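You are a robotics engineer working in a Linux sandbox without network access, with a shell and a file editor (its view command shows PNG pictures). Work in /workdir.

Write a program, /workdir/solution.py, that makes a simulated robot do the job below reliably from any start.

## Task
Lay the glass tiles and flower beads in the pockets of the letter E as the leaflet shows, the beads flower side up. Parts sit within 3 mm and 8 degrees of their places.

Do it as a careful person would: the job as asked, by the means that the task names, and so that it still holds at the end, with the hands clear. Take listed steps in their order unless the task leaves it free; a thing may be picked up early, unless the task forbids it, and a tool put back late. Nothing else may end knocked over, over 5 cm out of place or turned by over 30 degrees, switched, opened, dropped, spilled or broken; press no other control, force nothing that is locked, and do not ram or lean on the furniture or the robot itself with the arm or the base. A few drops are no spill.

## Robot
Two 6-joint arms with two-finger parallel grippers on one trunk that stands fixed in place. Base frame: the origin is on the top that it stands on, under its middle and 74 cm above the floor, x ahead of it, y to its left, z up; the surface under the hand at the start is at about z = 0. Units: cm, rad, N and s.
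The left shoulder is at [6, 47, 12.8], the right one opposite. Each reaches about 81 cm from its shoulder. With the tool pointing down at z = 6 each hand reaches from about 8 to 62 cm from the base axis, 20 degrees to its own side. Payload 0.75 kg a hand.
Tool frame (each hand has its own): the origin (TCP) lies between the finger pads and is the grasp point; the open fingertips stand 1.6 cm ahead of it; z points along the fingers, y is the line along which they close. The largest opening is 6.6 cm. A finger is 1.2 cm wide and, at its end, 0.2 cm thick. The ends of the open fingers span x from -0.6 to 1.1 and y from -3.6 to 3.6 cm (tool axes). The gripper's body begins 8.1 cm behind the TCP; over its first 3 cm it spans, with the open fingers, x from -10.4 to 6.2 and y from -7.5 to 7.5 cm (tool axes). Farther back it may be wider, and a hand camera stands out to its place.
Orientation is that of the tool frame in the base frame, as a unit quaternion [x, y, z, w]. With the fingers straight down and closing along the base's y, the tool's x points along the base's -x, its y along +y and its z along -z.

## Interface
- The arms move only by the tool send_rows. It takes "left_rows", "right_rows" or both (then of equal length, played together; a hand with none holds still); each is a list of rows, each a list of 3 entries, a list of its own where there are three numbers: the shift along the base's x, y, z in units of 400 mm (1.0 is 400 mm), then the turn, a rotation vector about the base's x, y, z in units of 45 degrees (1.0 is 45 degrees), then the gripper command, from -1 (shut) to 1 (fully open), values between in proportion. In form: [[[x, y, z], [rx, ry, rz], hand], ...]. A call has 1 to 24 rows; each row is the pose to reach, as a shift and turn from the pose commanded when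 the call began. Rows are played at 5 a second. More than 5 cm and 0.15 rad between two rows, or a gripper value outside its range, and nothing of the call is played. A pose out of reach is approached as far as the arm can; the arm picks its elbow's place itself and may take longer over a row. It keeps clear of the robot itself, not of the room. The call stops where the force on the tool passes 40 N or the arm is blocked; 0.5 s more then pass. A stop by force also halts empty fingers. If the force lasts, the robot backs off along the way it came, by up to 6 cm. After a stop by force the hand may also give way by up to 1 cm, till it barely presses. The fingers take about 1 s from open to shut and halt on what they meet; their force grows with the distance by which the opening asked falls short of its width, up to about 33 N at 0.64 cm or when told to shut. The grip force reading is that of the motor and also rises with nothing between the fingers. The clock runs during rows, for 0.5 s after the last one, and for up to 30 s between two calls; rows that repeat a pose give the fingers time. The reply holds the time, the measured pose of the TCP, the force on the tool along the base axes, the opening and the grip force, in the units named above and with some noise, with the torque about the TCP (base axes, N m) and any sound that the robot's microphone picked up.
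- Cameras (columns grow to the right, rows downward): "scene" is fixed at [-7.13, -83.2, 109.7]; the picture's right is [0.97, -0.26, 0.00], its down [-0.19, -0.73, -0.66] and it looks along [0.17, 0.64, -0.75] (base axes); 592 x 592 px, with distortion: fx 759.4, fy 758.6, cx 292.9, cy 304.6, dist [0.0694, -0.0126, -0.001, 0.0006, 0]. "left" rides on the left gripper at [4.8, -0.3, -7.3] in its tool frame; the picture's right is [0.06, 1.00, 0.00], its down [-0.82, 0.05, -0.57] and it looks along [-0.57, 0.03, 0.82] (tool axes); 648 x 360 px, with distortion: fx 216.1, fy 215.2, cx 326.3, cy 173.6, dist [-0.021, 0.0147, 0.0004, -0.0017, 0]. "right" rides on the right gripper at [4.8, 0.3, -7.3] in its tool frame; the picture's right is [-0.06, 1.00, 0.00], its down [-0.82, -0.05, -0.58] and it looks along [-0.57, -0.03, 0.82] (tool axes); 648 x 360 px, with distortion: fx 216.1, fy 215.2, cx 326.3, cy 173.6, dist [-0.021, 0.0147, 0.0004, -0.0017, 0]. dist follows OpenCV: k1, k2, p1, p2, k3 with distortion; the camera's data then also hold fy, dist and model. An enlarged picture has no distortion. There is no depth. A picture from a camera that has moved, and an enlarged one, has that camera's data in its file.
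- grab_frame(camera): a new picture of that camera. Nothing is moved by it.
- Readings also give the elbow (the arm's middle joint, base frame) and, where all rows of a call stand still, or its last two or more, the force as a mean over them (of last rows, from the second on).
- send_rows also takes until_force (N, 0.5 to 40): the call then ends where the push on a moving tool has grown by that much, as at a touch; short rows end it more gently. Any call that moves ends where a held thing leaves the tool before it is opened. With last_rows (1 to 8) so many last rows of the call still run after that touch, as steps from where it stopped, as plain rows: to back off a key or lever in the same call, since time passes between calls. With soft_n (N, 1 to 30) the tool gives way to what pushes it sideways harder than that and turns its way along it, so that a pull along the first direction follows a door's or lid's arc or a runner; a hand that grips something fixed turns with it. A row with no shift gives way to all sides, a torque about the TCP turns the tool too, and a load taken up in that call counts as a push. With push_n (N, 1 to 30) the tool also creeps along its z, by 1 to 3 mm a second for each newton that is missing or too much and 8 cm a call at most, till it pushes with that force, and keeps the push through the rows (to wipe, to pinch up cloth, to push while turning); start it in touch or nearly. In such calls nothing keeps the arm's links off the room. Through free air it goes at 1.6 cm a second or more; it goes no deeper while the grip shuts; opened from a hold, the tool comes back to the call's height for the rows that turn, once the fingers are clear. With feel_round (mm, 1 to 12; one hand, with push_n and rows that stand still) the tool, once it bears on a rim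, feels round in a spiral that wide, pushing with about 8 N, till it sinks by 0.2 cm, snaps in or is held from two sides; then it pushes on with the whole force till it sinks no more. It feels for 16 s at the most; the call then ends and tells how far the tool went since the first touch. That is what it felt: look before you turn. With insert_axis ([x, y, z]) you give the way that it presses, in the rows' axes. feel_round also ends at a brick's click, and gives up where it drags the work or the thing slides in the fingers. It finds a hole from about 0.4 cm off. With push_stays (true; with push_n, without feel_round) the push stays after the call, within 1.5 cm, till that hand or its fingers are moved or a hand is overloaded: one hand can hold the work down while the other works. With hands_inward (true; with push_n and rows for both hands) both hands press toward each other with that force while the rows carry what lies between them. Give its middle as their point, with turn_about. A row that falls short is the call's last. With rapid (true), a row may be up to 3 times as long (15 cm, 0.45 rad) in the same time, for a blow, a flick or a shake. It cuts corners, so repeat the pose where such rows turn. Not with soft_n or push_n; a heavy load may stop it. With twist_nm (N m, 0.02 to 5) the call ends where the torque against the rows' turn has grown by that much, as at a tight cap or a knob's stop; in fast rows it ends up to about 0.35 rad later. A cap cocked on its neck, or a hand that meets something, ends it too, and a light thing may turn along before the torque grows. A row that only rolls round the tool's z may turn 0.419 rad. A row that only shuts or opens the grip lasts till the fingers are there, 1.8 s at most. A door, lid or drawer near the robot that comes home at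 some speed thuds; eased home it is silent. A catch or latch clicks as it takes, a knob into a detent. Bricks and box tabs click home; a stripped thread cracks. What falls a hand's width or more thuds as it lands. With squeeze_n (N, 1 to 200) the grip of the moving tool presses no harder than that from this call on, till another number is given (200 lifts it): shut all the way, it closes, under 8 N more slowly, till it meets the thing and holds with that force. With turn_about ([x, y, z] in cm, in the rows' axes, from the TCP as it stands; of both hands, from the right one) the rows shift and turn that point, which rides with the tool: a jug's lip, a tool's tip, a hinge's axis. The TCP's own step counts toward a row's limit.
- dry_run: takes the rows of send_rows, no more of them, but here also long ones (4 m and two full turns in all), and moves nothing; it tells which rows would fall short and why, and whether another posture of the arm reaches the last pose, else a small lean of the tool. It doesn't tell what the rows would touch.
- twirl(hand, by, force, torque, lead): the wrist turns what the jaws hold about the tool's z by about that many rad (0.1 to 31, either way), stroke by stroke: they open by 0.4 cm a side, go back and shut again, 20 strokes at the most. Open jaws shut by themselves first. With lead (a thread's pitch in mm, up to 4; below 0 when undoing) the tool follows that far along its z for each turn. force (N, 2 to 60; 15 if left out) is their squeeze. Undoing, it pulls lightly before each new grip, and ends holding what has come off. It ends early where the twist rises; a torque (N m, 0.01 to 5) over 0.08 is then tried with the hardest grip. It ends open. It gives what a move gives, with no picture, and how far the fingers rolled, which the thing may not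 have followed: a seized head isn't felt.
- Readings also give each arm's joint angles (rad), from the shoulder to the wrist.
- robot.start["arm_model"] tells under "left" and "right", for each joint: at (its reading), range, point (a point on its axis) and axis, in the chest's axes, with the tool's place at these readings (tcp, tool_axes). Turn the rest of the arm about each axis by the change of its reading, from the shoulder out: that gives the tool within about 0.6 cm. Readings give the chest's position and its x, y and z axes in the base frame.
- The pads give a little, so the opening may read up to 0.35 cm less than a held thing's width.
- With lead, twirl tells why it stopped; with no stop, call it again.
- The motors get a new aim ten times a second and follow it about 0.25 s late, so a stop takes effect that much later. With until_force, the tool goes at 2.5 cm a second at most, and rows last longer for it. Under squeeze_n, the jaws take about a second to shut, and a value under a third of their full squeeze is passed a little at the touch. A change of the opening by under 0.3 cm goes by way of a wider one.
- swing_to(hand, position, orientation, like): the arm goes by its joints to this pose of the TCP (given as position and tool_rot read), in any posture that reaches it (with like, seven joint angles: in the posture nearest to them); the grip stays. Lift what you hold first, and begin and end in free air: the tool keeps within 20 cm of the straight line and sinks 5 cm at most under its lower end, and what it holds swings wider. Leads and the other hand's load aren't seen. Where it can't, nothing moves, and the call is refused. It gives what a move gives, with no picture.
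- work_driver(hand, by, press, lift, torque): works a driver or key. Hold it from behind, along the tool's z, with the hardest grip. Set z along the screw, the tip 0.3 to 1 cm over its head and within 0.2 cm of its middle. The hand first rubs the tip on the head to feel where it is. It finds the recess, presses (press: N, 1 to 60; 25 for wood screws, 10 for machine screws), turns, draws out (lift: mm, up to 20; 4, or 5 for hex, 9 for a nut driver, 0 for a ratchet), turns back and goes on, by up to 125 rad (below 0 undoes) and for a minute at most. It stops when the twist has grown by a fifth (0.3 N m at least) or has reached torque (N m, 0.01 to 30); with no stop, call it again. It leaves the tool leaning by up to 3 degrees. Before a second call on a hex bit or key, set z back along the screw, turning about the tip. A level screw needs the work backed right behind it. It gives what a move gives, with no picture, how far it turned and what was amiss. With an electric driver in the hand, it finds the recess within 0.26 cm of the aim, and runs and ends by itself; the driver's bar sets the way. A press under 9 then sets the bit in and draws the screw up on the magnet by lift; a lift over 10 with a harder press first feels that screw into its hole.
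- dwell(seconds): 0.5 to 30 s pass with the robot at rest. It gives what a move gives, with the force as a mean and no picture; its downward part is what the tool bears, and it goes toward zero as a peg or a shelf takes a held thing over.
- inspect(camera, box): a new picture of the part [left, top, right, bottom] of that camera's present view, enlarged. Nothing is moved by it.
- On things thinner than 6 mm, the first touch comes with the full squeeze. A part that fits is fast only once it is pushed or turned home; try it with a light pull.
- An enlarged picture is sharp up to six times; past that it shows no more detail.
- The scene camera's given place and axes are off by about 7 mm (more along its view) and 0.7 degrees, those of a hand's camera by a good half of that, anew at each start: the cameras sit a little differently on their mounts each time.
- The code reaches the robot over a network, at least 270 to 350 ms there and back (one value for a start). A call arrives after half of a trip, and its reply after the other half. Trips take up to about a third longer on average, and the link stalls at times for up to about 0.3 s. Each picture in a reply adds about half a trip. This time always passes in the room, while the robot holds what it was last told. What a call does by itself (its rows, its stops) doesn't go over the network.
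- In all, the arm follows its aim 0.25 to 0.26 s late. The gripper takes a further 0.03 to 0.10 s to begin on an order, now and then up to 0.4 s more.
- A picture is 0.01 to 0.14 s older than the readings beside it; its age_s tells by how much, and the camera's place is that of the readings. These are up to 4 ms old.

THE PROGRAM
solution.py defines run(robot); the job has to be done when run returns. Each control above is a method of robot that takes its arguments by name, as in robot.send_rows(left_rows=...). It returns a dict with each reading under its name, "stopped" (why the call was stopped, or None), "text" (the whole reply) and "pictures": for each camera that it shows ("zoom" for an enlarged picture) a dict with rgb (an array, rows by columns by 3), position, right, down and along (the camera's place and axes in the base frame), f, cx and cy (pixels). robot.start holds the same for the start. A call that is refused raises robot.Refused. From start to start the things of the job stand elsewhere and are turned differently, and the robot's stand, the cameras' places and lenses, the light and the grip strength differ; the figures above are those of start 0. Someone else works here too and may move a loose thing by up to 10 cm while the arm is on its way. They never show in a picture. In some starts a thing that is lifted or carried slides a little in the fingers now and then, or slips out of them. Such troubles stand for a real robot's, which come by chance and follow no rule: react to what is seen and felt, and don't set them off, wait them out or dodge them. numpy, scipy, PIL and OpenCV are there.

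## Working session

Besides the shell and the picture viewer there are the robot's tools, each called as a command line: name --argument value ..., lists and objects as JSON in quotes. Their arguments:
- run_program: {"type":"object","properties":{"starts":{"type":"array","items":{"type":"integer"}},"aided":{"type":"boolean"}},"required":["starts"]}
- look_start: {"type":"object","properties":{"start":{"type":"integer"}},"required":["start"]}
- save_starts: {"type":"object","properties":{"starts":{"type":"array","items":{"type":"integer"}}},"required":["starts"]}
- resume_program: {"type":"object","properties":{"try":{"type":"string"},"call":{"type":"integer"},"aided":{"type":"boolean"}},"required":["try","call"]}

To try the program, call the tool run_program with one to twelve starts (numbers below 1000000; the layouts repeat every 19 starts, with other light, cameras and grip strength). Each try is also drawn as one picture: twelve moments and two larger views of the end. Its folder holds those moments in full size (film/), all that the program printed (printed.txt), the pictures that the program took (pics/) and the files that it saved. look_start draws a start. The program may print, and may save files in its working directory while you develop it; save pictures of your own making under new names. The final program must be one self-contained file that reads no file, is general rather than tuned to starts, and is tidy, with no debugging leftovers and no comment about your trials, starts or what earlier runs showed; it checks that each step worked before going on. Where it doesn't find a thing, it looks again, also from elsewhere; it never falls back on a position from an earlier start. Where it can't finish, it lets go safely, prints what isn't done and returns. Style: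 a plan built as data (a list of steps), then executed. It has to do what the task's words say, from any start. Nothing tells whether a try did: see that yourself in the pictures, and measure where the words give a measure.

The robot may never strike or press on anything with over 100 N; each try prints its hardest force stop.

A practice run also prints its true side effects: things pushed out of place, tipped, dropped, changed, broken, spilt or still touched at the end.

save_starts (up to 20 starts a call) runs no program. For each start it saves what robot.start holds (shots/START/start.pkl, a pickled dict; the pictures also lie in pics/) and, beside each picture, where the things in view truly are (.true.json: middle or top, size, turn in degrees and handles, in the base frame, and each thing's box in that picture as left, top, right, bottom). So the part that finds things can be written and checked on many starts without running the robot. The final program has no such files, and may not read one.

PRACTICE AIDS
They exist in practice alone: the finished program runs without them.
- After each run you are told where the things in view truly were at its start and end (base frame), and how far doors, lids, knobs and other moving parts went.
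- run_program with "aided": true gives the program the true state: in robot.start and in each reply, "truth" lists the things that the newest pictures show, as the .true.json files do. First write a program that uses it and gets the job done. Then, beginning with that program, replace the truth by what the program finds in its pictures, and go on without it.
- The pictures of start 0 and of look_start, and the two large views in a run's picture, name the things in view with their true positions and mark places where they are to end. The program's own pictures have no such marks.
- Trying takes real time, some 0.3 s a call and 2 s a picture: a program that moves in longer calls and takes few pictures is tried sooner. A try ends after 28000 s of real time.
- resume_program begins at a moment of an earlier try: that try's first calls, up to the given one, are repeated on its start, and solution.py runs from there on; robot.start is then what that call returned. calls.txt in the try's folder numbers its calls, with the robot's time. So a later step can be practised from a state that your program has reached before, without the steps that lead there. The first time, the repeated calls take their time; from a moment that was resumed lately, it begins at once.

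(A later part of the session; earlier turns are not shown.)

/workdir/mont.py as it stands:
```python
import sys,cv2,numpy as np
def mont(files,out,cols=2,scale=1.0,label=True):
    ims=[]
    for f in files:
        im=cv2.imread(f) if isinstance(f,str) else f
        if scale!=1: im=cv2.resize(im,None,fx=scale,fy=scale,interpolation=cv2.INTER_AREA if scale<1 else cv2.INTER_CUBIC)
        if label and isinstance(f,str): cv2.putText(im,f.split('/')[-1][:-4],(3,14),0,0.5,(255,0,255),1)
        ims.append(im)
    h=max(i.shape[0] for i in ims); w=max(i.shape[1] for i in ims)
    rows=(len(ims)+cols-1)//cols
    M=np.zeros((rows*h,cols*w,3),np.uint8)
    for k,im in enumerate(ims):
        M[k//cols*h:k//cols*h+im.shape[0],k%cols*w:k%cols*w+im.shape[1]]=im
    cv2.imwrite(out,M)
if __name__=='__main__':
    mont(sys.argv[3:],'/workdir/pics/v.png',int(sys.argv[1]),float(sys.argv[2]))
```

View /workdir/pics/v.png

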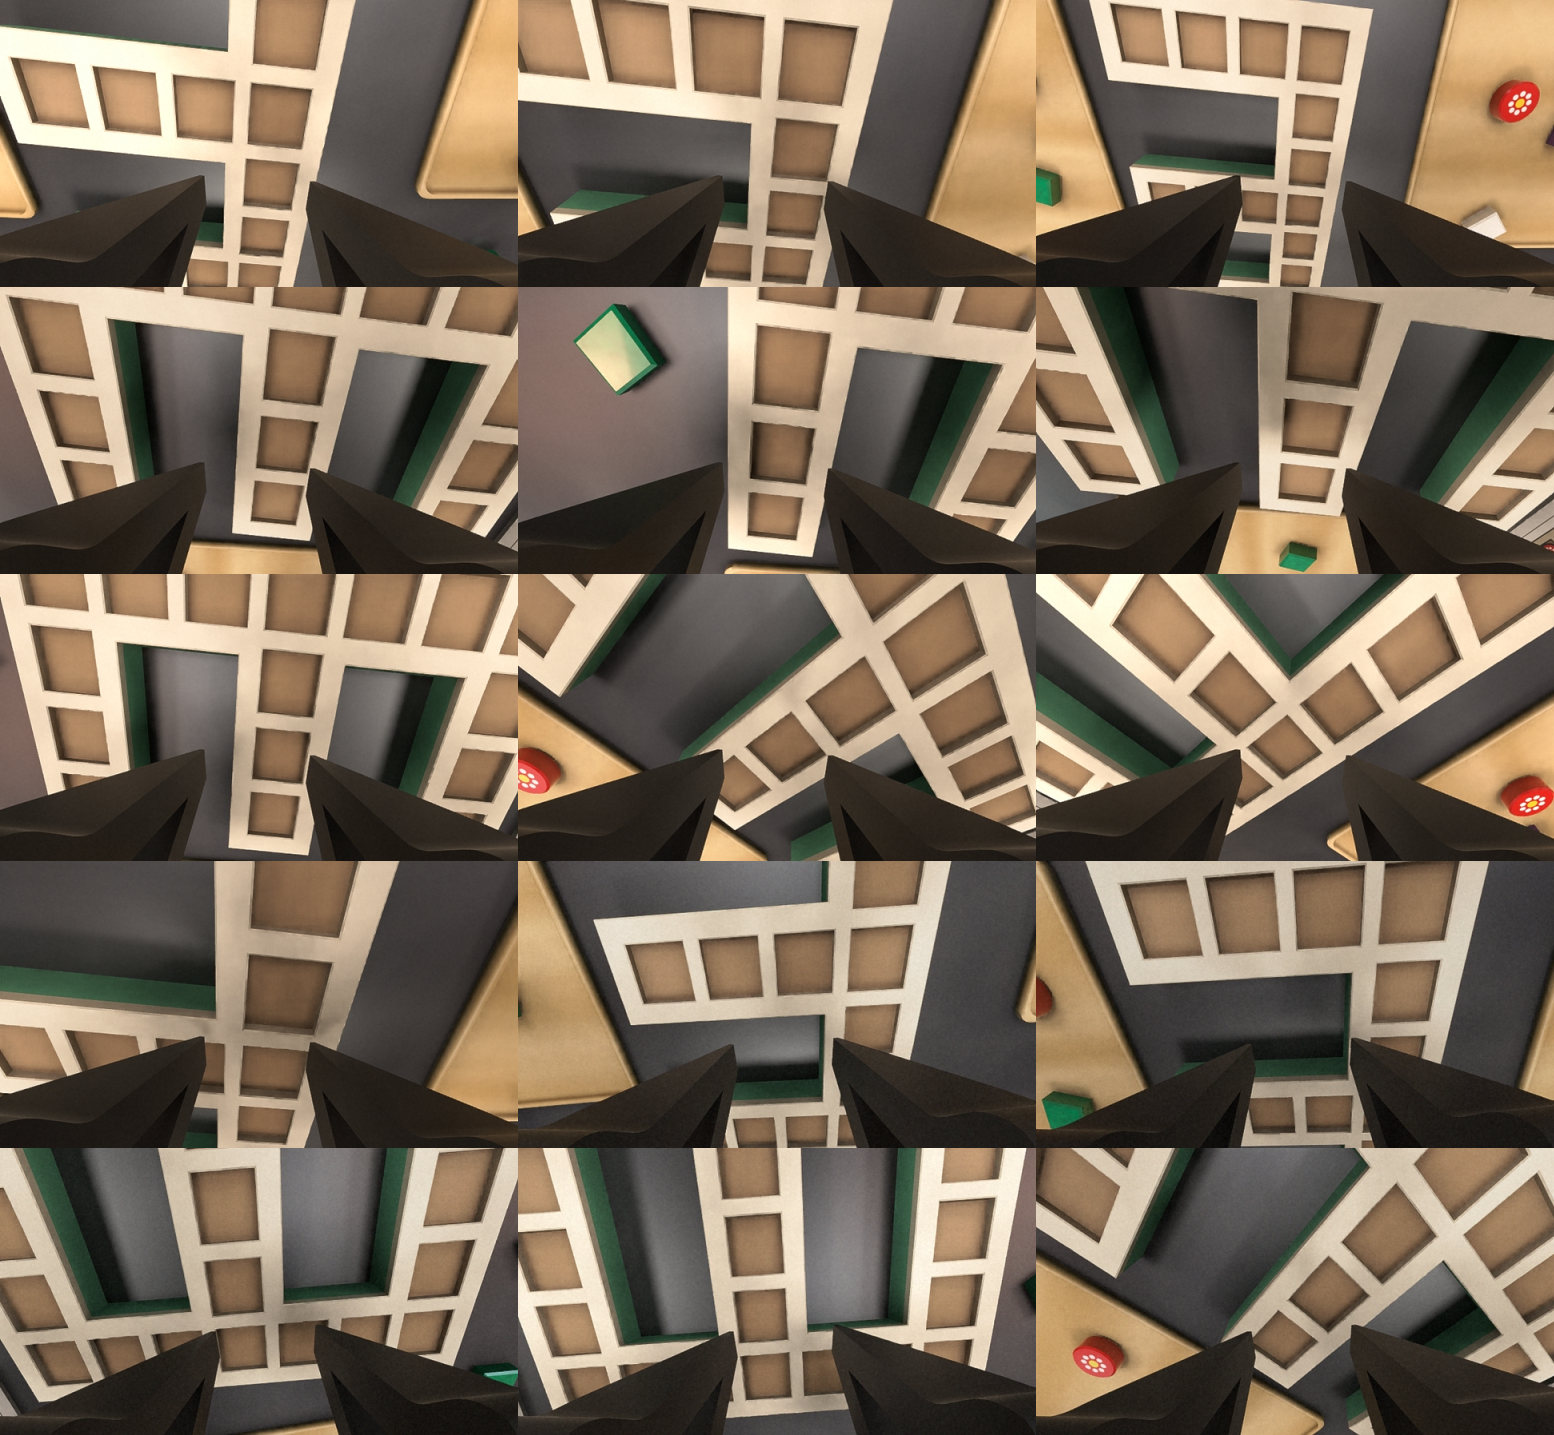

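```bash
mkdir -p /workdir/dev; cd /workdir; cat > dev/l0.py <<'EOF'
import numpy as np, cv2
from scipy.spatial.transform import Rotation as Rot
def T_of(R,p):
    T=np.eye(4); T[:3,:3]=R; T[:3,3]=p; return T
def inv(T): return T_of(T[:3,:3].T,-T[:3,:3].T@T[:3,3])
def rz(a): return Rot.from_euler('z',a).as_matrix()
def rv(v): return Rot.from_rotvec(v).as_matrix()
def app(T,P): return np.asarray(P,float)@T[:3,:3].T+T[:3,3]
class Pic:
    def __init__(s,d):
        s.rgb=d['rgb']; s.f=d['f']; s.c=np.array([d['cx'],d['cy']])
        R=np.array([d['right'],d['down'],d['along']]).T
        s.T=T_of(Rot.from_matrix(R).as_matrix(),d['position'])
    def px(s,P): return P[...,:2]/P[...,2:]*s.f+s.c
CELLS=[(r,c) for r in range(7) for c in range(4) if c==0 or r%3==0]
def cell_xy(r,c): return np.array([-4.5+3*c,9-3*r])
OUT=np.array([(-6.6,-11.1),(6.6,-11.1),(6.6,-6.9),(-2.4,-6.9),(-2.4,-2.1),(6.6,-2.1),(6.6,2.1),(-2.4,2.1),(-2.4,6.9),(6.6,6.9),(6.6,11.1),(-6.6,11.1)])
def poly_samples(poly,step,margin):
    P=[];N=[]
    for a,b in zip(poly,np.roll(poly,-1,0)):
        L=np.linalg.norm(b-a); t=(b-a)/L
        for s in np.linspace(margin,L-margin,max(2,int(L/step))):
            P.append([*(a+t*s),0]); N.append([t[1],-t[0],0])
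    return P,N
def e_edges():
    P,N=poly_samples(OUT,0.3,0.2)
    for rc in CELLS:
        p,n=poly_samples(cell_xy(*rc)+1.2*np.array([(-1,-1),(-1,1),(1,1),(1,-1)]),0.3,0.3); P+=p;N+=n
    return np.array(P),np.array(N)
EP,EN=e_edges()
def sample(img,uv):
    uv=uv.astype(np.float32)
    return cv2.remap(img,uv[...,0],uv[...,1],cv2.INTER_LINEAR,borderMode=cv2.BORDER_REPLICATE)
def fit_e(pic,T,ranges=(24,16,10,6,4,3,3)):
    img=cv2.GaussianBlur(np.log(pic.rgb[...,2].astype(np.float32)+10),(0,0),0.8)
    h,w=img.shape
    dark=cv2.dilate((pic.rgb.max(2)<45).astype(np.uint8),np.ones((7,7)))
    for k,rng in enumerate(ranges):
        P=app(T,EP); N=EN@T[:3,:3].T
        ok=(P[:,2]>1)
        if rng<=6: ok&=(np.sum(P*N,1)>0)
        P,N=P[ok],N[ok]
        uv=pic.px(P); t=pic.px(P+0.01*np.cross(N,T[:3,2]))-uv; n=np.stack([t[:,1],-t[:,0]],1); n/=np.linalg.norm(n,axis=1,keepdims=True)
        n*=np.sign(np.sum(n*(pic.px(P+0.01*N)-uv),1))[:,None]
        ok=(uv[:,0]>3)&(uv[:,0]<w-4)&(uv[:,1]>3)&(uv[:,1]<h-4)
        P,uv,n=P[ok],uv[ok],n[ok]
        s=np.arange(-rng-2,rng+2.1,0.5)
        pr=sample(img,uv[:,None]+s[None,:,None]*n[:,None])
        g=pr[:,:-4]-pr[:,4:]; s=s[2:-2]
        i=np.argmax((np.minimum(g,0.6)+0.2*g)[:,1:-1]*np.exp(-0.5*(s[1:-1]/rng)**2),1)+1; a=np.arange(len(i))
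        den=g[a,i-1]+g[a,i+1]-2*g[a,i]
        d=s[i]+0.5*np.clip((g[a,i-1]-g[a,i+1])/(2*np.minimum(den,-1e-6)),-1,1)
        good=g[a,i]>0.12
        Jp=pic.f/P[:,2:]*np.c_[n,-np.sum(n*P[:,:2],1)/P[:,2]]
        c=P.mean(0)
        J=np.c_[Jp,np.cross(P-c,Jp)]
        x=np.zeros(6)
        for it in range(6):
            r=d-J@x; W=good/(1+(r/(rng*0.12))**2)**2 if it>1 else good/(1+(r/(rng*.5))**2)
            x=np.linalg.solve(J.T@(J*W[:,None])+1e-3*np.eye(6),J.T@(W*d))
        T=T_of(rv(x[3:]),c+x[:3]-rv(x[3:])@c)@T
    r=(d-J@x); inl=good&(abs(r)<0.8)
    return T,inl.sum(),len(r),np.sqrt(np.mean(r[inl]**2))
def draw(pic,T,P=EP):
    im=pic.rgb[...,::-1].copy()
    P=app(T,P)
    for u in pic.px(P[P[:,2]>1]):
        if abs(u).max()<2000: cv2.circle(im,(int(u[0]*16),int(u[1]*16)),12,(255,0,255),-1,cv2.LINE_AA,4)
    return im
EOF
cat > a2.py <<'EOF'
import pickle,sys; sys.path.insert(0,'dev')
from l0 import *
from mont import mont
np.set_printoptions(precision=2,suppress=True,linewidth=200)
LOG=pickle.load(open('runs/004_start4/log.pkl','rb'))
E=T_of(rz(np.radians(-93)),[30.7,-1.6,2.5])
ims=[];rng=np.random.default_rng(0);out=[]
for e in LOG:
    if e['kind']!='pic': continue
    pic=Pic(e['pic']); s=e['side']; r=e['r']
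    best=None
    for k in range(25):
        T0=inv(pic.T)@T_of(np.eye(3),rng.normal(size=3)*0.8*(k>0))@E
        try: f=fit_e(pic,T0)
        except Exception: continue
        if best is None or f[1]>best[1]: best=f
    T=best[0]; true=E@inv(T)
    tool=T_of(Rot.from_quat(r[s+'_tool_rot']).as_matrix(),r[s+'_position'])
    D=true@inv(pic.T); tt=D@tool
    w=np.degrees(Rot.from_matrix(D[:3,:3]).as_rotvec())
    print(e['tag'],s[0],best[1:3],'%.2f'%best[3],tool[:3,3],'dTCP',tt[:3,3]-tool[:3,3],'dcam',true[:3,3]-pic.T[:3,3],'rot',w,'rot tool',w@tool[:3,:3])
    out.append((e['tag'],s,r[s+'_joint angles'],tool,tt))
    if e['tag']=='pose': ims.append(draw(pic,T))
mont(ims[::3],'pics/v.png',2,1)
pickle.dump(out,open('dev/o1.pkl','wb'))
EOF
python3 a2.py
```

```text
pose l (np.int64(186), 233) 0.31 [32.84  2.41  8.11] dTCP [ 0.05  0.02 -0.37] dcam [ 0.07  0.29 -0.35] rot [-1.6   0.2  -0.76] rot tool [1.61 0.18 0.76]
pose l (np.int64(157), 230) 0.32 [25.86  2.33  7.1 ] dTCP [ 0.05  0.03 -0.34] dcam [ 0.11  0.26 -0.3 ] rot [-1.42  0.48 -0.67] rot tool [1.42 0.46 0.68]
pose l (np.int64(291), 342) 0.27 [25.89  2.29 12.88] dTCP [ 0.01  0.01 -0.38] dcam [ 0.08  0.26 -0.33] rot [-1.42  0.53 -0.81] rot tool [1.42 0.51 0.82]
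pose l (np.int64(236), 317) 0.34 [29.75 -2.89  8.  ] dTCP [ 0.03 -0.38 -0.36] dcam [ 0.17 -0.22 -0.47] rot [-1.3   0.59 -0.85] rot tool [ 0.59 -1.28  0.88]
pose l (np.int64(157), 197) 0.30 [21.81 -2.62  6.66] dTCP [-0.02 -0.41 -0.39] dcam [ 0.1  -0.26 -0.48] rot [-1.15  0.61 -0.6 ] rot tool [ 0.59 -1.13  0.65]
pose l (np.int64(187), 224) 0.22 [30.07 -2.61  6.71] dTCP [ 0.15 -0.51 -0.12] dcam [ 0.2  -0.4  -0.26] rot [-1.19 -0.01 -0.43] rot tool [ 0.14 -1.18  0.45]
pose l (np.int64(242), 303) 0.31 [29.89 -2.76  7.91] dTCP [ 0.09 -0.39 -0.43] dcam [ 0.28 -0.23 -0.49] rot [-1.16  0.87 -1.11] rot tool [ 0.65 -1.12  1.28]
pose l (np.int64(155), 238) 0.33 [29.93 -2.55  6.66] dTCP [ 0.18 -0.24 -0.28] dcam [ 0.26 -0.07 -0.33] rot [-1.1   0.37 -0.62] rot tool [ 1.11 -0.52  0.47]
pose l (np.int64(164), 259) 0.21 [29.82  2.31  7.49] dTCP [-0.12  0.15 -0.32] dcam [-0.1   0.33 -0.19] rot [-1.15  0.71 -0.75] rot tool [0.46 1.31 0.68]
pose l (np.int64(112), 155) 0.23 [29.72  2.42  4.97] dTCP [ 0.1   0.02 -0.33] dcam [ 0.15  0.21 -0.27] rot [-1.1   0.49 -0.71] rot tool [1.2  0.47 0.54]
step0 l (np.int64(132), 165) 0.25 [30.11  2.43  5.24] dTCP [ 0.1   0.06 -0.32] dcam [ 0.15  0.25 -0.26] rot [-1.12  0.5  -0.7 ] rot tool [1.22 0.48 0.51]
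step0 l (np.int64(143), 179) 0.28 [30.87  2.39  5.71] dTCP [ 0.12  0.04 -0.32] dcam [ 0.16  0.24 -0.27] rot [-1.18  0.39 -0.75] rot tool [1.29 0.38 0.54]
step0 l (np.int64(141), 171) 0.29 [30.58  2.43  5.55] dTCP [ 0.12  0.05 -0.33] dcam [ 0.17  0.25 -0.28] rot [-1.14  0.49 -0.7 ] rot tool [1.24 0.48 0.5 ]
step0 l (np.int64(129), 167) 0.25 [29.93  2.42  5.34] dTCP [ 0.12  0.03 -0.34] dcam [ 0.17  0.23 -0.28] rot [-1.14  0.52 -0.69] rot tool [1.24 0.5  0.5 ]
step0 l (np.int64(111), 159) 0.24 [29.42  2.43  5.1 ] dTCP [ 0.1   0.05 -0.34] dcam [ 0.16  0.24 -0.27] rot [-1.06  0.55 -0.67] rot tool [1.15 0.54 0.49]
step0 l (np.int64(122), 162) 0.27 [29.62  2.49  5.23] dTCP [ 0.12  0.03 -0.3 ] dcam [ 0.18  0.23 -0.24] rot [-1.11  0.54 -0.72] rot tool [1.22 0.52 0.54]
step1 l (np.int64(111), 153) 0.26 [29.6   2.91  5.02] dTCP [ 0.11  0.04 -0.32] dcam [ 0.16  0.23 -0.26] rot [-1.09  0.51 -0.69] rot tool [1.19 0.49 0.51]
step1 l (np.int64(108), 149) 0.19 [29.64  3.52  5.05] dTCP [ 0.1   0.05 -0.32] dcam [ 0.15  0.24 -0.26] rot [-1.08  0.5  -0.66] rot tool [1.18 0.48 0.48]
step1 l (np.int64(139), 168) 0.26 [29.82  3.15  5.62] dTCP [ 0.1   0.04 -0.34] dcam [ 0.15  0.24 -0.28] rot [-1.12  0.48 -0.7 ] rot tool [1.22 0.47 0.5 ]
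step1 l (np.int64(152), 183) 0.26 [29.84  2.56  6.13] dTCP [ 0.09  0.03 -0.34] dcam [ 0.14  0.24 -0.29] rot [-1.19  0.47 -0.75] rot tool [1.31 0.46 0.53]
step1 l (np.int64(165), 219) 0.29 [29.85  1.9   6.05] dTCP [ 0.12  0.03 -0.34] dcam [ 0.17  0.24 -0.28] rot [-1.18  0.48 -0.77] rot tool [1.3  0.48 0.55]
step1 l (np.int64(132), 171) 0.26 [29.71  2.29  5.51] dTCP [ 0.11  0.05 -0.32] dcam [ 0.17  0.25 -0.26] rot [-1.15  0.55 -0.76] rot tool [1.27 0.53 0.56]
step2 l (np.int64(136), 172) 0.26 [29.67  2.42  5.6 ] dTCP [ 0.09  0.05 -0.33] dcam [ 0.15  0.24 -0.27] rot [-1.12  0.53 -0.72] rot tool [1.23 0.51 0.54]
step2 l (np.int64(147), 177) 0.28 [29.7  2.5  6. ] dTCP [ 0.11  0.04 -0.31] dcam [ 0.16  0.24 -0.25] rot [-1.12  0.52 -0.73] rot tool [1.23 0.5  0.55]
step2 l (np.int64(147), 182) 0.22 [29.79  2.34  6.12] dTCP [ 0.09  0.03 -0.31] dcam [ 0.15  0.23 -0.26] rot [-1.15  0.51 -0.75] rot tool [1.26 0.5  0.55]
step2 l (np.int64(142), 180) 0.25 [29.78  2.32  5.9 ] dTCP [ 0.1   0.02 -0.33] dcam [ 0.15  0.22 -0.27] rot [-1.13  0.49 -0.74] rot tool [1.25 0.48 0.54]
step2 l (np.int64(136), 173) 0.24 [29.74  2.33  5.51] dTCP [ 0.1   0.03 -0.33] dcam [ 0.15  0.24 -0.28] rot [-1.16  0.49 -0.74] rot tool [1.27 0.48 0.54]
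step2 l (np.int64(136), 171) 0.25 [29.71  2.46  5.51] dTCP [ 0.12  0.06 -0.34] dcam [ 0.17  0.25 -0.29] rot [-1.15  0.49 -0.71] rot tool [1.25 0.48 0.51]
pose r (np.int64(164), 242) 0.34 [33.06 -0.56  7.81] dTCP [ 0.03 -0.78  0.26] dcam [ 0.23 -0.41  0.36] rot [-0.87  1.27 -3.22] rot tool [0.87 1.3  3.21]
pose r (np.int64(142), 221) 0.29 [25.91 -0.25  6.96] dTCP [ 0.13 -0.81  0.3 ] dcam [ 0.31 -0.42  0.38] rot [-0.99  1.14 -3.26] rot tool [0.97 1.23 3.24]
pose r (np.int64(232), 303) 0.30 [29.7   1.75  7.78] dTCP [ 0.33 -0.76  0.27] dcam [ 0.31 -0.65  0.33] rot [-0.77  1.85 -3.15] rot tool [-1.86  0.7   3.15]
pose r (np.int64(269), 386) 0.34 [29.88  1.73  7.64] dTCP [ 0.33 -0.78  0.38] dcam [ 0.34 -0.65  0.43] rot [-0.9   1.13 -3.17] rot tool [-1.86  0.84  2.83]
pose r (np.int64(151), 215) 0.33 [29.86 -3.27  6.83] dTCP [ 0.01 -0.75  0.25] dcam [ 0.35 -0.43  0.21] rot [-0.97  0.62 -3.44] rot tool [ 1.56 -0.17  3.27]
```

View /workdir/pics/v.png

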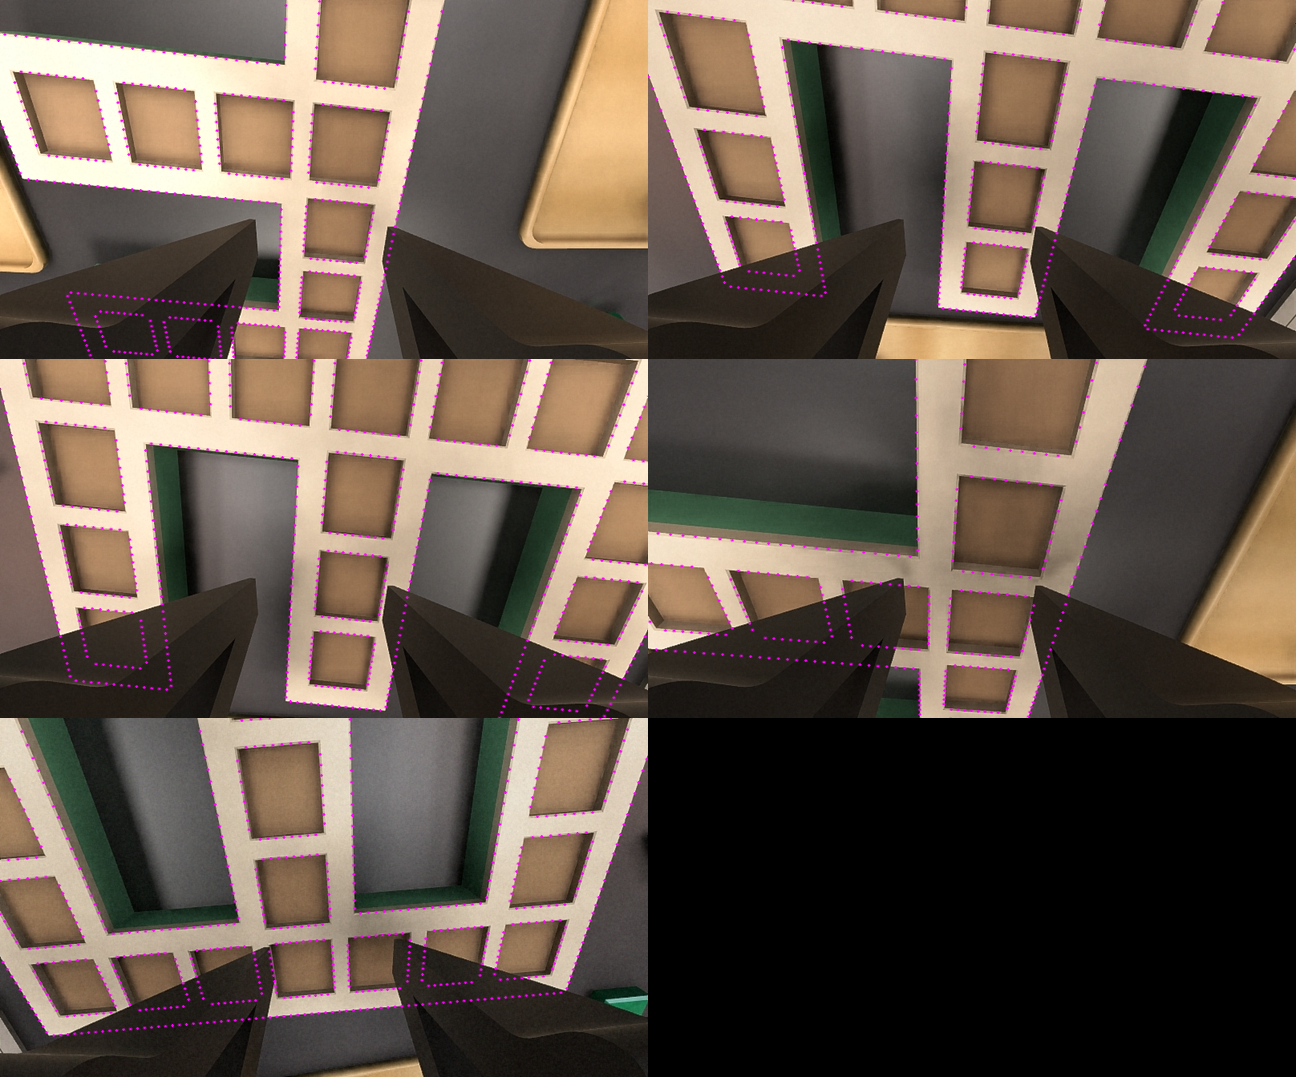

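```bash
cd /workdir; cat > dev/l1.py <<'EOF'
import pickle,time
def ry(a): return Rot.from_euler('y',a).as_matrix()
UP,FORE,HAND,BEND=30.59,30.0,19.97,0.196
def fk(side,q):
    s=1 if side=='right' else -1
    W=rz(s*q[0]); a,b=q[1]+BEND,q[1]+q[2]
    R=W@ry(b)@rz(s*q[3])@ry(q[4])@rz(s*q[5])
    p=np.array([6,-47*s,12.8])+W@np.array([UP*np.sin(a)+FORE*np.sin(b),0,UP*np.cos(a)+FORE*np.cos(b)])+HAND*R[:,2]
    return T_of(R,p)
def ik(side,T):
    s=1 if side=='right' else -1
    w=T[:3,3]-HAND*T[:3,2]-[6,-47*s,12.8]
    psi=np.arctan2(w[1],w[0]); d=np.linalg.norm(w)
    c=(d*d-UP*UP-FORE*FORE)/(2*UP*FORE)
    if abs(c)>1: return None
    e=np.arccos(c); a=np.arctan2(np.hypot(w[0],w[1]),w[2])-np.arctan2(FORE*np.sin(e),UP+FORE*np.cos(e))
    M=(rz(psi)@ry(a+e)).T@T[:3,:3]
    return np.array([s*psi,a-BEND,e+BEND,s*np.arctan2(M[1,2],M[0,2]),np.arccos(M[2,2]),s*np.arctan2(M[2,1],-M[2,0])])
def down(p,yaw=0,pitch=0): return T_of(rz(np.radians(yaw))@ry(np.pi+np.radians(pitch)),p)
LOG=[]
class Arm:
    def __init__(s,robot,side):
        s.robot,s.side=robot,side
        s.r=robot.start; s.C=s.pose(); s.g=1.0
    def pose(s): return T_of(Rot.from_quat(s.r[s.side+'_tool_rot']).as_matrix(),s.r[s.side+'_position'])
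    def q(s): return np.array(s.r[s.side+'_joint angles'])[[0,1,3,4,5,6]]
    def play(s,poses,tag='',**kw):
        rows=[[list((T[:3,3]-s.C[:3,3])/40),list(Rot.from_matrix(T[:3,:3]@s.C[:3,:3].T).as_rotvec()/(np.pi/4)),g] for T,g in poses]
        r=s.robot.send_rows(**{s.side+'_rows':rows},**kw)
        s.C,s.g=poses[-1]
        s.r=r; s.log(tag)
        if r['stopped']: print('stopped',r['stopped'])
        return r
    def log(s,tag):
        LOG.append(dict(kind='move',tag=tag,side=s.side,C=s.C.copy(),r={k:v for k,v in s.r.items() if k not in('pictures','truth')}))
    def go(s,T,g=None,hold=0,tag='',**kw):
        g=s.g if g is None else g
        v=Rot.from_matrix(T[:3,:3]@s.C[:3,:3].T).as_rotvec(); d=T[:3,3]-s.C[:3,3]
        n=int(max(1,np.ceil(np.linalg.norm(d)/4),np.ceil(np.linalg.norm(v)/0.14)))
        poses=[(T_of(rv(v*i/n)@s.C[:3,:3],s.C[:3,3]+d*i/n),g) for i in range(1,n+1)]+[(T,g)]*hold
        for k in range(0,len(poses),24): r=s.play(poses[k:k+24],tag,**kw)
        return r
    def look(s,tag,box=(134,0,514,211)):
        r=s.robot.inspect(camera=s.side,box=list(box))
        LOG.append(dict(kind='pic',tag=tag,side=s.side,pic=r['pictures']['zoom'],r={k:v for k,v in s.r.items() if k not in('pictures','truth')}))
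        return Pic(r['pictures']['zoom'])
EOF
cat > dev/e2.py <<'EOF'
def run(robot):
    t0=time.time()
    L=Arm(robot,'left'); Rr=Arm(robot,'right')
    Rr.go(down([20,-35,25]))
    for A,p in ((L,[30,0,10]),(Rr,[22,-22,10])):
        T=down(p); A.go(T,hold=2,tag='base'); q0=ik(A.side,T)
        for k in range(3):
            A.r=robot.dwell(seconds=1.0); A.log('dwell')
        for d in [2,4,6,8,6,4,2,0,-2,-4,-6,-8,-6,-4,-2,0]:
            A.go(fk(A.side,q0+d*0.004*np.array([1,1,-1,1,1,1])),hold=1,tag='step')
        for amp,n in ((0.02,12),(0.03,12),(0.03,20)):
          for sg in (1,-1):
            A.play([(fk(A.side,q0+sg*amp*(1-i/n)*(-1)**(i//2)*np.array([.5,.5,-1,1,1,.5])),1) for i in range(n)]+[(T,1)],tag='dither')
    print(time.time()-t0)
    for A,p in ((L,[26,22,5]),(Rr,[27,-22,5])):
        A.go(down(p))
        for g in (1,0,-0.35,-1):
            A.go(A.C,g=g,hold=3,tag='grip'); A.look('finger',(224,90,424,201))
    pickle.dump(LOG,open('log.pkl','wb'))
EOF
cat dev/l0.py dev/l1.py dev/e2.py > solution.py
```

```text
(no output)
```

run_program --starts '[4,23]'

```text
start 4: the program ran to its end; ended at 129 s after 71 calls; force stops 0; side effects: none; picture: runs/005_start4/film.png
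truly, at the start (base frame, cm): pocketed ee letter middle [30.7, -1.6, 1.3], turned -93.0 degrees; glass tile middle [15.7, 8.4, 0.6], turned 178.0 degrees; glass tile middle [23.8, 37.2, 0.6], turned 87.0 degrees; glass tile middle [39.7, 16.0, 0.6], turned 177.0 degrees; flower bead middle [23.8, 15.0, 1.0], turned 142.0 degrees; glass tile middle [33.1, 36.2, 0.6], turned -65.0 degrees; glass tile middle [19.3, 26.9, 1.0], turned 122.0 degrees; flower bead middle [38.3, 23.9, 0.6], turned 169.0 degrees; glass tile middle [32.5, 16.7, 1.0], turned -47.0 degrees; glass tile middle [30.5, -15.7, 1.0], turned -20.0 degrees; flower bead middle [15.3, -36.9, 0.6], turned -178.0 degrees; glass tile middle [32.7, -37.1, 0.6], turned 66.0 degrees; glass tile middle [11.1, -30.2, 0.6], turned 146.0 degrees; glass tile middle [15.2, 0.4, 0.6], turned -57.0 degrees; glass tile middle [42.1, -30.6, 0.6], turned -96.0 degrees; glass tile middle [4.9, -13.3, 0.6], turned 143.0 degrees
truly, at the end (base frame, cm): pocketed ee letter middle [30.7, -1.6, 1.3], turned -93.0 degrees; glass tile middle [15.7, 8.4, 0.6], turned 178.0 degrees; glass tile middle [23.8, 37.2, 0.6], turned 87.0 degrees; glass tile middle [39.7, 16.0, 0.6], turned 177.0 degrees; flower bead middle [23.8, 15.0, 1.0], turned 142.0 degrees; glass tile middle [33.1, 36.2, 0.6], turned -65.0 degrees; glass tile middle [19.3, 26.9, 1.0], turned 122.0 degrees; flower bead middle [38.3, 23.9, 0.6], turned 169.0 degrees; glass tile middle [32.5, 16.7, 1.0], turned -47.0 degrees; glass tile middle [30.5, -15.7, 1.0], turned -20.0 degrees; flower bead middle [15.3, -36.9, 0.6], turned -178.0 degrees; glass tile middle [32.7, -37.1, 0.6], turned 66.0 degrees; glass tile middle [11.1, -30.2, 0.6], turned 146.0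 degrees; glass tile middle [15.2, 0.4, 0.6], turned -57.0 degrees; glass tile middle [42.1, -30.6, 0.6], turned -96.0 degrees; glass tile middle [4.9, -13.3, 0.6], turned 143.0 degrees
86.39907121658325

start 23: the program ran to its end; ended at 129 s after 71 calls; force stops 0; side effects: none; picture: runs/005_start23/film.png
truly, at the start (base frame, cm): pocketed ee letter middle [30.7, -1.6, 1.3], turned -93.0 degrees; glass tile middle [15.7, 8.4, 0.6], turned 178.0 degrees; glass tile middle [23.8, 37.2, 0.6], turned 87.0 degrees; glass tile middle [39.7, 16.0, 0.6], turned 177.0 degrees; flower bead middle [23.8, 15.0, 1.0], turned 142.0 degrees; glass tile middle [33.1, 36.2, 0.6], turned -65.0 degrees; glass tile middle [19.3, 26.9, 1.0], turned 122.0 degrees; flower bead middle [38.3, 23.9, 0.6], turned 169.0 degrees; glass tile middle [32.5, 16.7, 1.0], turned -47.0 degrees; glass tile middle [30.5, -15.7, 1.0], turned -20.0 degrees; flower bead middle [15.3, -36.9, 0.6], turned -178.0 degrees; glass tile middle [32.7, -37.1, 0.6], turned 66.0 degrees; glass tile middle [11.1, -30.2, 0.6], turned 146.0 degrees; glass tile middle [15.2, 0.4, 0.6], turned -57.0 degrees; glass tile middle [42.1, -30.6, 0.6], turned -96.0 degrees; glass tile middle [4.9, -13.3, 0.6], turned 143.0 degrees
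truly, at the end (base frame, cm): pocketed ee letter middle [30.7, -1.6, 1.3], turned -93.0 degrees; glass tile middle [15.7, 8.4, 0.6], turned 178.0 degrees; glass tile middle [23.8, 37.2, 0.6], turned 87.0 degrees; glass tile middle [39.7, 16.0, 0.6], turned 177.0 degrees; flower bead middle [23.8, 15.0, 1.0], turned 142.0 degrees; glass tile middle [33.1, 36.2, 0.6], turned -65.0 degrees; glass tile middle [19.3, 26.9, 1.0], turned 122.0 degrees; flower bead middle [38.3, 23.9, 0.6], turned 169.0 degrees; glass tile middle [32.5, 16.7, 1.0], turned -47.0 degrees; glass tile middle [30.5, -15.7, 1.0], turned -20.0 degrees; flower bead middle [15.3, -36.9, 0.6], turned -178.0 degrees; glass tile middle [11.1, -30.2, 0.6], turned 146.0 degrees; glass tile middle [15.2, 0.4, 0.6], turned -57.0 degrees; glass tile middle [42.1, -30.6, 0.6], turned -96.0 degrees; glass tile middle [4.9, -13.3, 0.6], turned 143.0 degrees; flower bead middle [23.6, -14.3, 1.0], turned -24.0 degrees
83.66349077224731
```

```bash
cd /workdir; cat > a3.py <<'EOF'
exec(open('dev/l0.py').read()); exec(open('dev/l1.py').read())
from mont import mont
np.set_printoptions(precision=1,suppress=True,linewidth=200)
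ims=[]
for run in ('runs/005_start4','runs/005_start23'):
  LOG=pickle.load(open(run+'/log.pkl','rb'))
  for e in LOG:
    s=e['side']; r=e['r']
    if e['kind']=='move':
        if e['tag'] in('','grip') or (run[-2:]=='23' and s=='right'): continue
        q=np.array(r[s+'_joint angles'])[[0,1,3,4,5,6]]
        tool=T_of(Rot.from_quat(r[s+'_tool_rot']).as_matrix(),r[s+'_position'])
        qc=ik(s,e['C']); qm=ik(s,tool)
        if e['tag']=='base': q0=qc; print('fk err mm',10*(fk(s,q)-tool)[:3,3])
        print('%6s'%e['tag'],s[0],'%5.1f'%r['clock'],'%4.0f'%((qc-q0)[0]*1000),'cmd-meas',(qc-qm)*1000,'xyz mm',(tool-e['C'])[:3,3]*10)
    else: ims.append(e['pic']['rgb'][:,:,::-1].copy()); print(r[s+'_grip_width'],end=' ')
mont(ims[:8],'pics/v.png',2,1)
EOF
python3 a3.py
```

```text
fk err mm [-0.7 -0.5 -0.1]
  base l   4.1    0 cmd-meas [  0.6  15.2 -25.8  -2.6   2.5   8.8] xyz mm [-2.5  4.4  0.3]
 dwell l   5.9    0 cmd-meas [  0.6  13.6 -23.1  -2.6   1.4   6.9] xyz mm [-2.3  4.1  0.3]
 dwell l   7.8    0 cmd-meas [ -0.2  13.6 -23.1  -0.8   2.3   7.9] xyz mm [-2.3  3.9  0.3]
 dwell l   9.6    0 cmd-meas [ -0.1  12.5 -21.   -0.8   1.4   8. ] xyz mm [-2.1  3.7  0.3]
  step l  10.9    8 cmd-meas [  0.6  18.7 -29.5   5.3  10.8   0.9] xyz mm [-0.6  4.3  1. ]
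  step l  12.2   16 cmd-meas [ -0.2  20.  -33.3   6.   17.7   4.9] xyz mm [-0.6  3.7  0.6]
  step l  13.4   24 cmd-meas [ -0.9  20.9 -34.2   4.8  17.    5.1] xyz mm [-1.2  3.7  0.8]
  step l  14.7   32 cmd-meas [ -1.4  18.9 -33.8   8.8  16.1  -1. ] xyz mm [-0.8  4.  -0.1]
  step l  15.9   24 cmd-meas [ -6.1  11.2 -23.1   4.5   6.9  -8.1] xyz mm [-3.6  2.3 -1. ]
  step l  17.2   16 cmd-meas [ -2.8   2.2 -19.6   2.2  11.2  -5.3] xyz mm [-1.9  1.6 -4.7]
  step l  18.5    8 cmd-meas [ -3.3  -5.8 -19.3   0.7  11.7  -6.5] xyz mm [-2.5  1.4 -8.8]
  step l  19.8    0 cmd-meas [ -6.  -11.4 -22.2   3.7  13.1  -2.4] xyz mm [ -3.5   1.6 -12.6]
  step l  21.1   -8 cmd-meas [ -2.9 -14.4 -15.4   3.1   4.9  -2.3] xyz mm [ -2.2   2.3 -12.1]
  step l  22.4  -16 cmd-meas [ -2.9 -21.   -8.6   0.5  -0.4  -5. ] xyz mm [ -2.6   1.7 -13.6]
  step l  23.7  -24 cmd-meas [ -2.3 -10.  -24.4   0.2  16.6   2.3] xyz mm [ -2.3   1.8 -12.6]
  step l  25.0  -32 cmd-meas [ -5.4 -19.  -13.9   3.9   6.6  -4.3] xyz mm [ -3.    1.2 -14.1]
  step l  26.2  -24 cmd-meas [ -0.1  -9.2 -22.5   4.7  14.1   4. ] xyz mm [ -0.5   2.8 -11.6]
  step l  27.4  -16 cmd-meas [ -1.7  -1.  -20.4   7.4   8.7   5.3] xyz mm [-1.   2.9 -6.6]
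  step l  28.7   -8 cmd-meas [ -1.1   5.4 -22.8   8.2  13.2  -1.1] xyz mm [-0.2  2.7 -3.9]
  step l  29.9    0 cmd-meas [ -0.3  13.4 -21.9   6.3   9.5   3. ] xyz mm [-0.3  3.   0.5]
dither l  33.4    0 cmd-meas [ -1.    4.6 -18.5   5.4   7.7  -3.6] xyz mm [-0.7  2.6 -3.1]
dither l  36.9    0 cmd-meas [ -0.7   6.4 -24.    1.   11.4   3.1] xyz mm [-1.6  2.7 -3.8]
dither l  40.4    0 cmd-meas [ -1.8   5.9 -24.9   4.5  14.6   3.6] xyz mm [-1.3  2.4 -4.3]
dither l  43.9    0 cmd-meas [  3.    6.5 -26.6   1.   13.8   4.9] xyz mm [ 0.1  3.7 -4.5]
dither l  48.9    0 cmd-meas [  0.1   6.6 -22.8   1.    9.9   4. ] xyz mm [-1.2  2.9 -3.3]
dither l  53.9    0 cmd-meas [ -2.    2.6 -16.7   1.    7.8   1.9] xyz mm [-1.8  1.6 -3.6]
fk err mm [ 0.  -0.1  0.4]
  base r  56.2    0 cmd-meas [  0.1  18.  -10.4   1.9  -6.5  -4.7] xyz mm [-2.  -3.8  2.5]
 dwell r  58.1    0 cmd-meas [  0.2  17.6 -10.    1.9  -6.6  -4.6] xyz mm [-1.9 -3.7  2.5]
 dwell r  60.0    0 cmd-meas [  1.   18.2 -10.6   0.7  -4.8  -3.3] xyz mm [-1.8 -3.6  2.5]
 dwell r  61.9    0 cmd-meas [ -0.3  18.6 -11.1   2.6  -3.7  -3.4] xyz mm [-1.8 -3.5  2.5]
  step r  63.1    8 cmd-meas [  1.8  20.2 -16.9   7.3   2.    0.1] xyz mm [-0.9 -4.9  1.4]
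  step r  64.4   16 cmd-meas [  3.6  20.1 -17.6   6.3   1.1  -2.2] xyz mm [-0.8 -5.5  1.2]
  step r  65.6   24 cmd-meas [ -1.6  17.3 -14.5  11.1  -2.   -6. ] xyz mm [-1.2 -4.9  1.3]
  step r  66.8   32 cmd-meas [  1.7  14.7 -11.1   7.   -3.9   4.3] xyz mm [-0.6 -4.4  1.5]
  step r  68.2   24 cmd-meas [ -1.1   7.   -1.8  -0.1 -10.7  -0.9] xyz mm [-1.7 -2.   1.7]
  step r  69.5   16 cmd-meas [  1.3   0.2   3.8   1.5 -12.6  -4.5] xyz mm [-0.1 -1.4  1.1]
  step r  70.7    8 cmd-meas [ 1.2 -3.3  1.5 -2.3 -5.5  1.7] xyz mm [-0.4 -0.5 -0.6]
  step r  71.9    0 cmd-meas [-3.1  1.5 -2.5  4.3 -1.4 -5. ] xyz mm [-0.7 -0.8 -0.2]
  step r  73.2   -8 cmd-meas [-4.  -3.9  3.8  1.2 -9.7 -8.1] xyz mm [-1.2 -0.1 -0.1]
  step r  74.5  -16 cmd-meas [ -7.3  -2.2   4.1   0.2 -10.9  -6.5] xyz mm [-2.2  0.5  0.4]
  step r  75.8  -24 cmd-meas [-3.8  0.9  0.7  0.8 -8.4 -7. ] xyz mm [-1.6 -0.6  0.4]
  step r  77.1  -32 cmd-meas [-5.3  2.3  0.1  1.3 -7.  -4.4] xyz mm [-1.8 -0.3  0.7]
  step r  78.3  -24 cmd-meas [ 2.6  8.7 -7.1  2.6  0.1  0.6] xyz mm [-0.2 -2.4  0.6]
  step r  79.5  -16 cmd-meas [ -1.9  17.5 -15.8   9.6   2.2  -5.4] xyz mm [-1.4 -4.2  0.8]
  step r  80.8   -8 cmd-meas [  0.1  16.7 -13.8   7.   -2.2  -6.6] xyz mm [-1.4 -4.5  1.2]
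  step r  82.0    0 cmd-meas [ -5.8  19.6 -14.8   6.8  -3.4  -8.8] xyz mm [-3.1 -4.   1.8]
dither r  85.5    0 cmd-meas [ -3.2   8.9  -6.5   3.6  -7.5 -10.8] xyz mm [-2.1 -2.7  0.9]
dither r  89.0    0 cmd-meas [-1.9 10.4 -8.   5.  -1.9 -4.1] xyz mm [-1.2 -2.5  0.9]
dither r  92.4    0 cmd-meas [-0.8 10.9 -6.8  4.3 -6.4 -2.7] xyz mm [-1.3 -3.   1.4]
dither r  95.9    0 cmd-meas [-1.6  5.3 -7.  -1.4 -3.9  1. ] xyz mm [-2.2 -2.1 -0.3]
dither r 101.0    0 cmd-meas [-4.1  7.9 -9.   1.7 -5.  -8.9] xyz mm [-2.8 -2.7 -0.1]
dither r 106.0    0 cmd-meas [-1.9 11.4 -6.6  1.4  0.7  1.5] xyz mm [-1.2 -1.3  1.6]
6.59 3.3 2.1 0.0 6.59 3.3 2.1 0.0 fk err mm [-0.   0.3 -0.5]
  base l   4.3    0 cmd-meas [ -5.1  25.3 -28.5   4.4  12.1   0.4] xyz mm [-3.2  2.3  4.8]
 dwell l   6.2    0 cmd-meas [ -5.4  23.9 -27.7   5.4  11.    0. ] xyz mm [-3.2  2.4  4.3]
 dwell l   8.1    0 cmd-meas [ -4.9  23.1 -27.7   3.6  10.8   0.7] xyz mm [-3.3  2.4  3.9]
 dwell l   9.9    0 cmd-meas [ -5.1  22.7 -28.6   2.7  14.   -1.4] xyz mm [-3.4  1.9  3.4]
  step l  11.2    8 cmd-meas [  0.1  24.3 -38.1   2.6  19.1  -3.3] xyz mm [-1.4  4.1  1.4]
  step l  12.4   16 cmd-meas [ -3.9  24.1 -37.5  10.4  17.8  -7.3] xyz mm [-1.9  4.   1.5]
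  step l  13.7   24 cmd-meas [ -1.7  20.9 -30.5   7.4  12.4  -2. ] xyz mm [-1.1  3.8  1.9]
  step l  14.9   32 cmd-meas [ -0.8  18.3 -29.1   7.   11.1  -0.3] xyz mm [-0.8  3.9  1. ]
  step l  16.1   24 cmd-meas [ -3.1   8.2 -18.6   1.    3.5  -2.9] xyz mm [-2.7  2.4 -1.2]
  step l  17.4   16 cmd-meas [ -5.4   0.9 -20.    5.7  10.2 -10.3] xyz mm [-2.7  1.6 -5.5]
  step l  18.6    8 cmd-meas [ -2.1  -7.4 -12.2  -1.1   0.8  -7.1] xyz mm [-2.5  2.  -7.5]
  step l  19.9    0 cmd-meas [ -1.9  -6.5 -23.5  -2.6   8.6  -7.6] xyz mm [ -3.2   2.9 -10.4]
  step l  21.1   -8 cmd-meas [ -2.2 -14.8 -12.    1.3   1.   -3.4] xyz mm [ -2.2   2.3 -11.3]
  step l  22.4  -16 cmd-meas [ -1.2  -7.5 -23.6  -2.4  10.9  -7. ] xyz mm [ -2.7   2.6 -11. ]
  step l  23.6  -24 cmd-meas [ -1.9  -9.9 -18.1  -1.5   4.7  -2.8] xyz mm [ -2.8   2.5 -10.7]
  step l  24.9  -32 cmd-meas [ -2.1  -9.9 -18.    0.2   4.3  -4.4] xyz mm [ -2.7   2.7 -10.6]
  step l  26.1  -24 cmd-meas [  1.9  -3.7 -22.    1.1   6.2   2.7] xyz mm [-0.8  4.1 -8.6]
  step l  27.3  -16 cmd-meas [ -0.5   7.2 -34.1   5.5  17.7   2.7] xyz mm [-1.3  4.1 -6.4]
  step l  28.6   -8 cmd-meas [ -2.   15.7 -33.5  10.8  17.2  -6.3] xyz mm [-0.8  4.  -1.7]
  step l  29.8    0 cmd-meas [  0.3  23.5 -34.9   4.5  16.   -0.2] xyz mm [-1.   4.3  1.9]
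dither l  33.3    0 cmd-meas [ -1.1   9.9 -22.2   3.7   5.2  -1.5] xyz mm [-1.6  3.5 -1.4]
dither l  36.9    0 cmd-meas [ -1.2  10.8 -19.3   4.5   4.1  -1.7] xyz mm [-1.3  3.1 -0.1]
dither l  40.4    0 cmd-meas [ -2.1   7.2 -23.9   4.6   7.7  -0.6] xyz mm [-1.9  3.3 -3.3]
dither l  43.8    0 cmd-meas [ -1.4   8.7 -30.8   4.6  13.2   2. ] xyz mm [-1.8  3.9 -4.6]
dither l  48.9    0 cmd-meas [ -1.2   7.  -20.9   1.9   5.8   0.6] xyz mm [-1.8  3.  -2.5]
dither l  54.0    0 cmd-meas [ -1.2   8.6 -26.   -0.8  10.2  -1.1] xyz mm [-2.4  3.  -3.2]
6.59 3.3 2.11 0.0 6.59 3.3 2.11 0.0 
```

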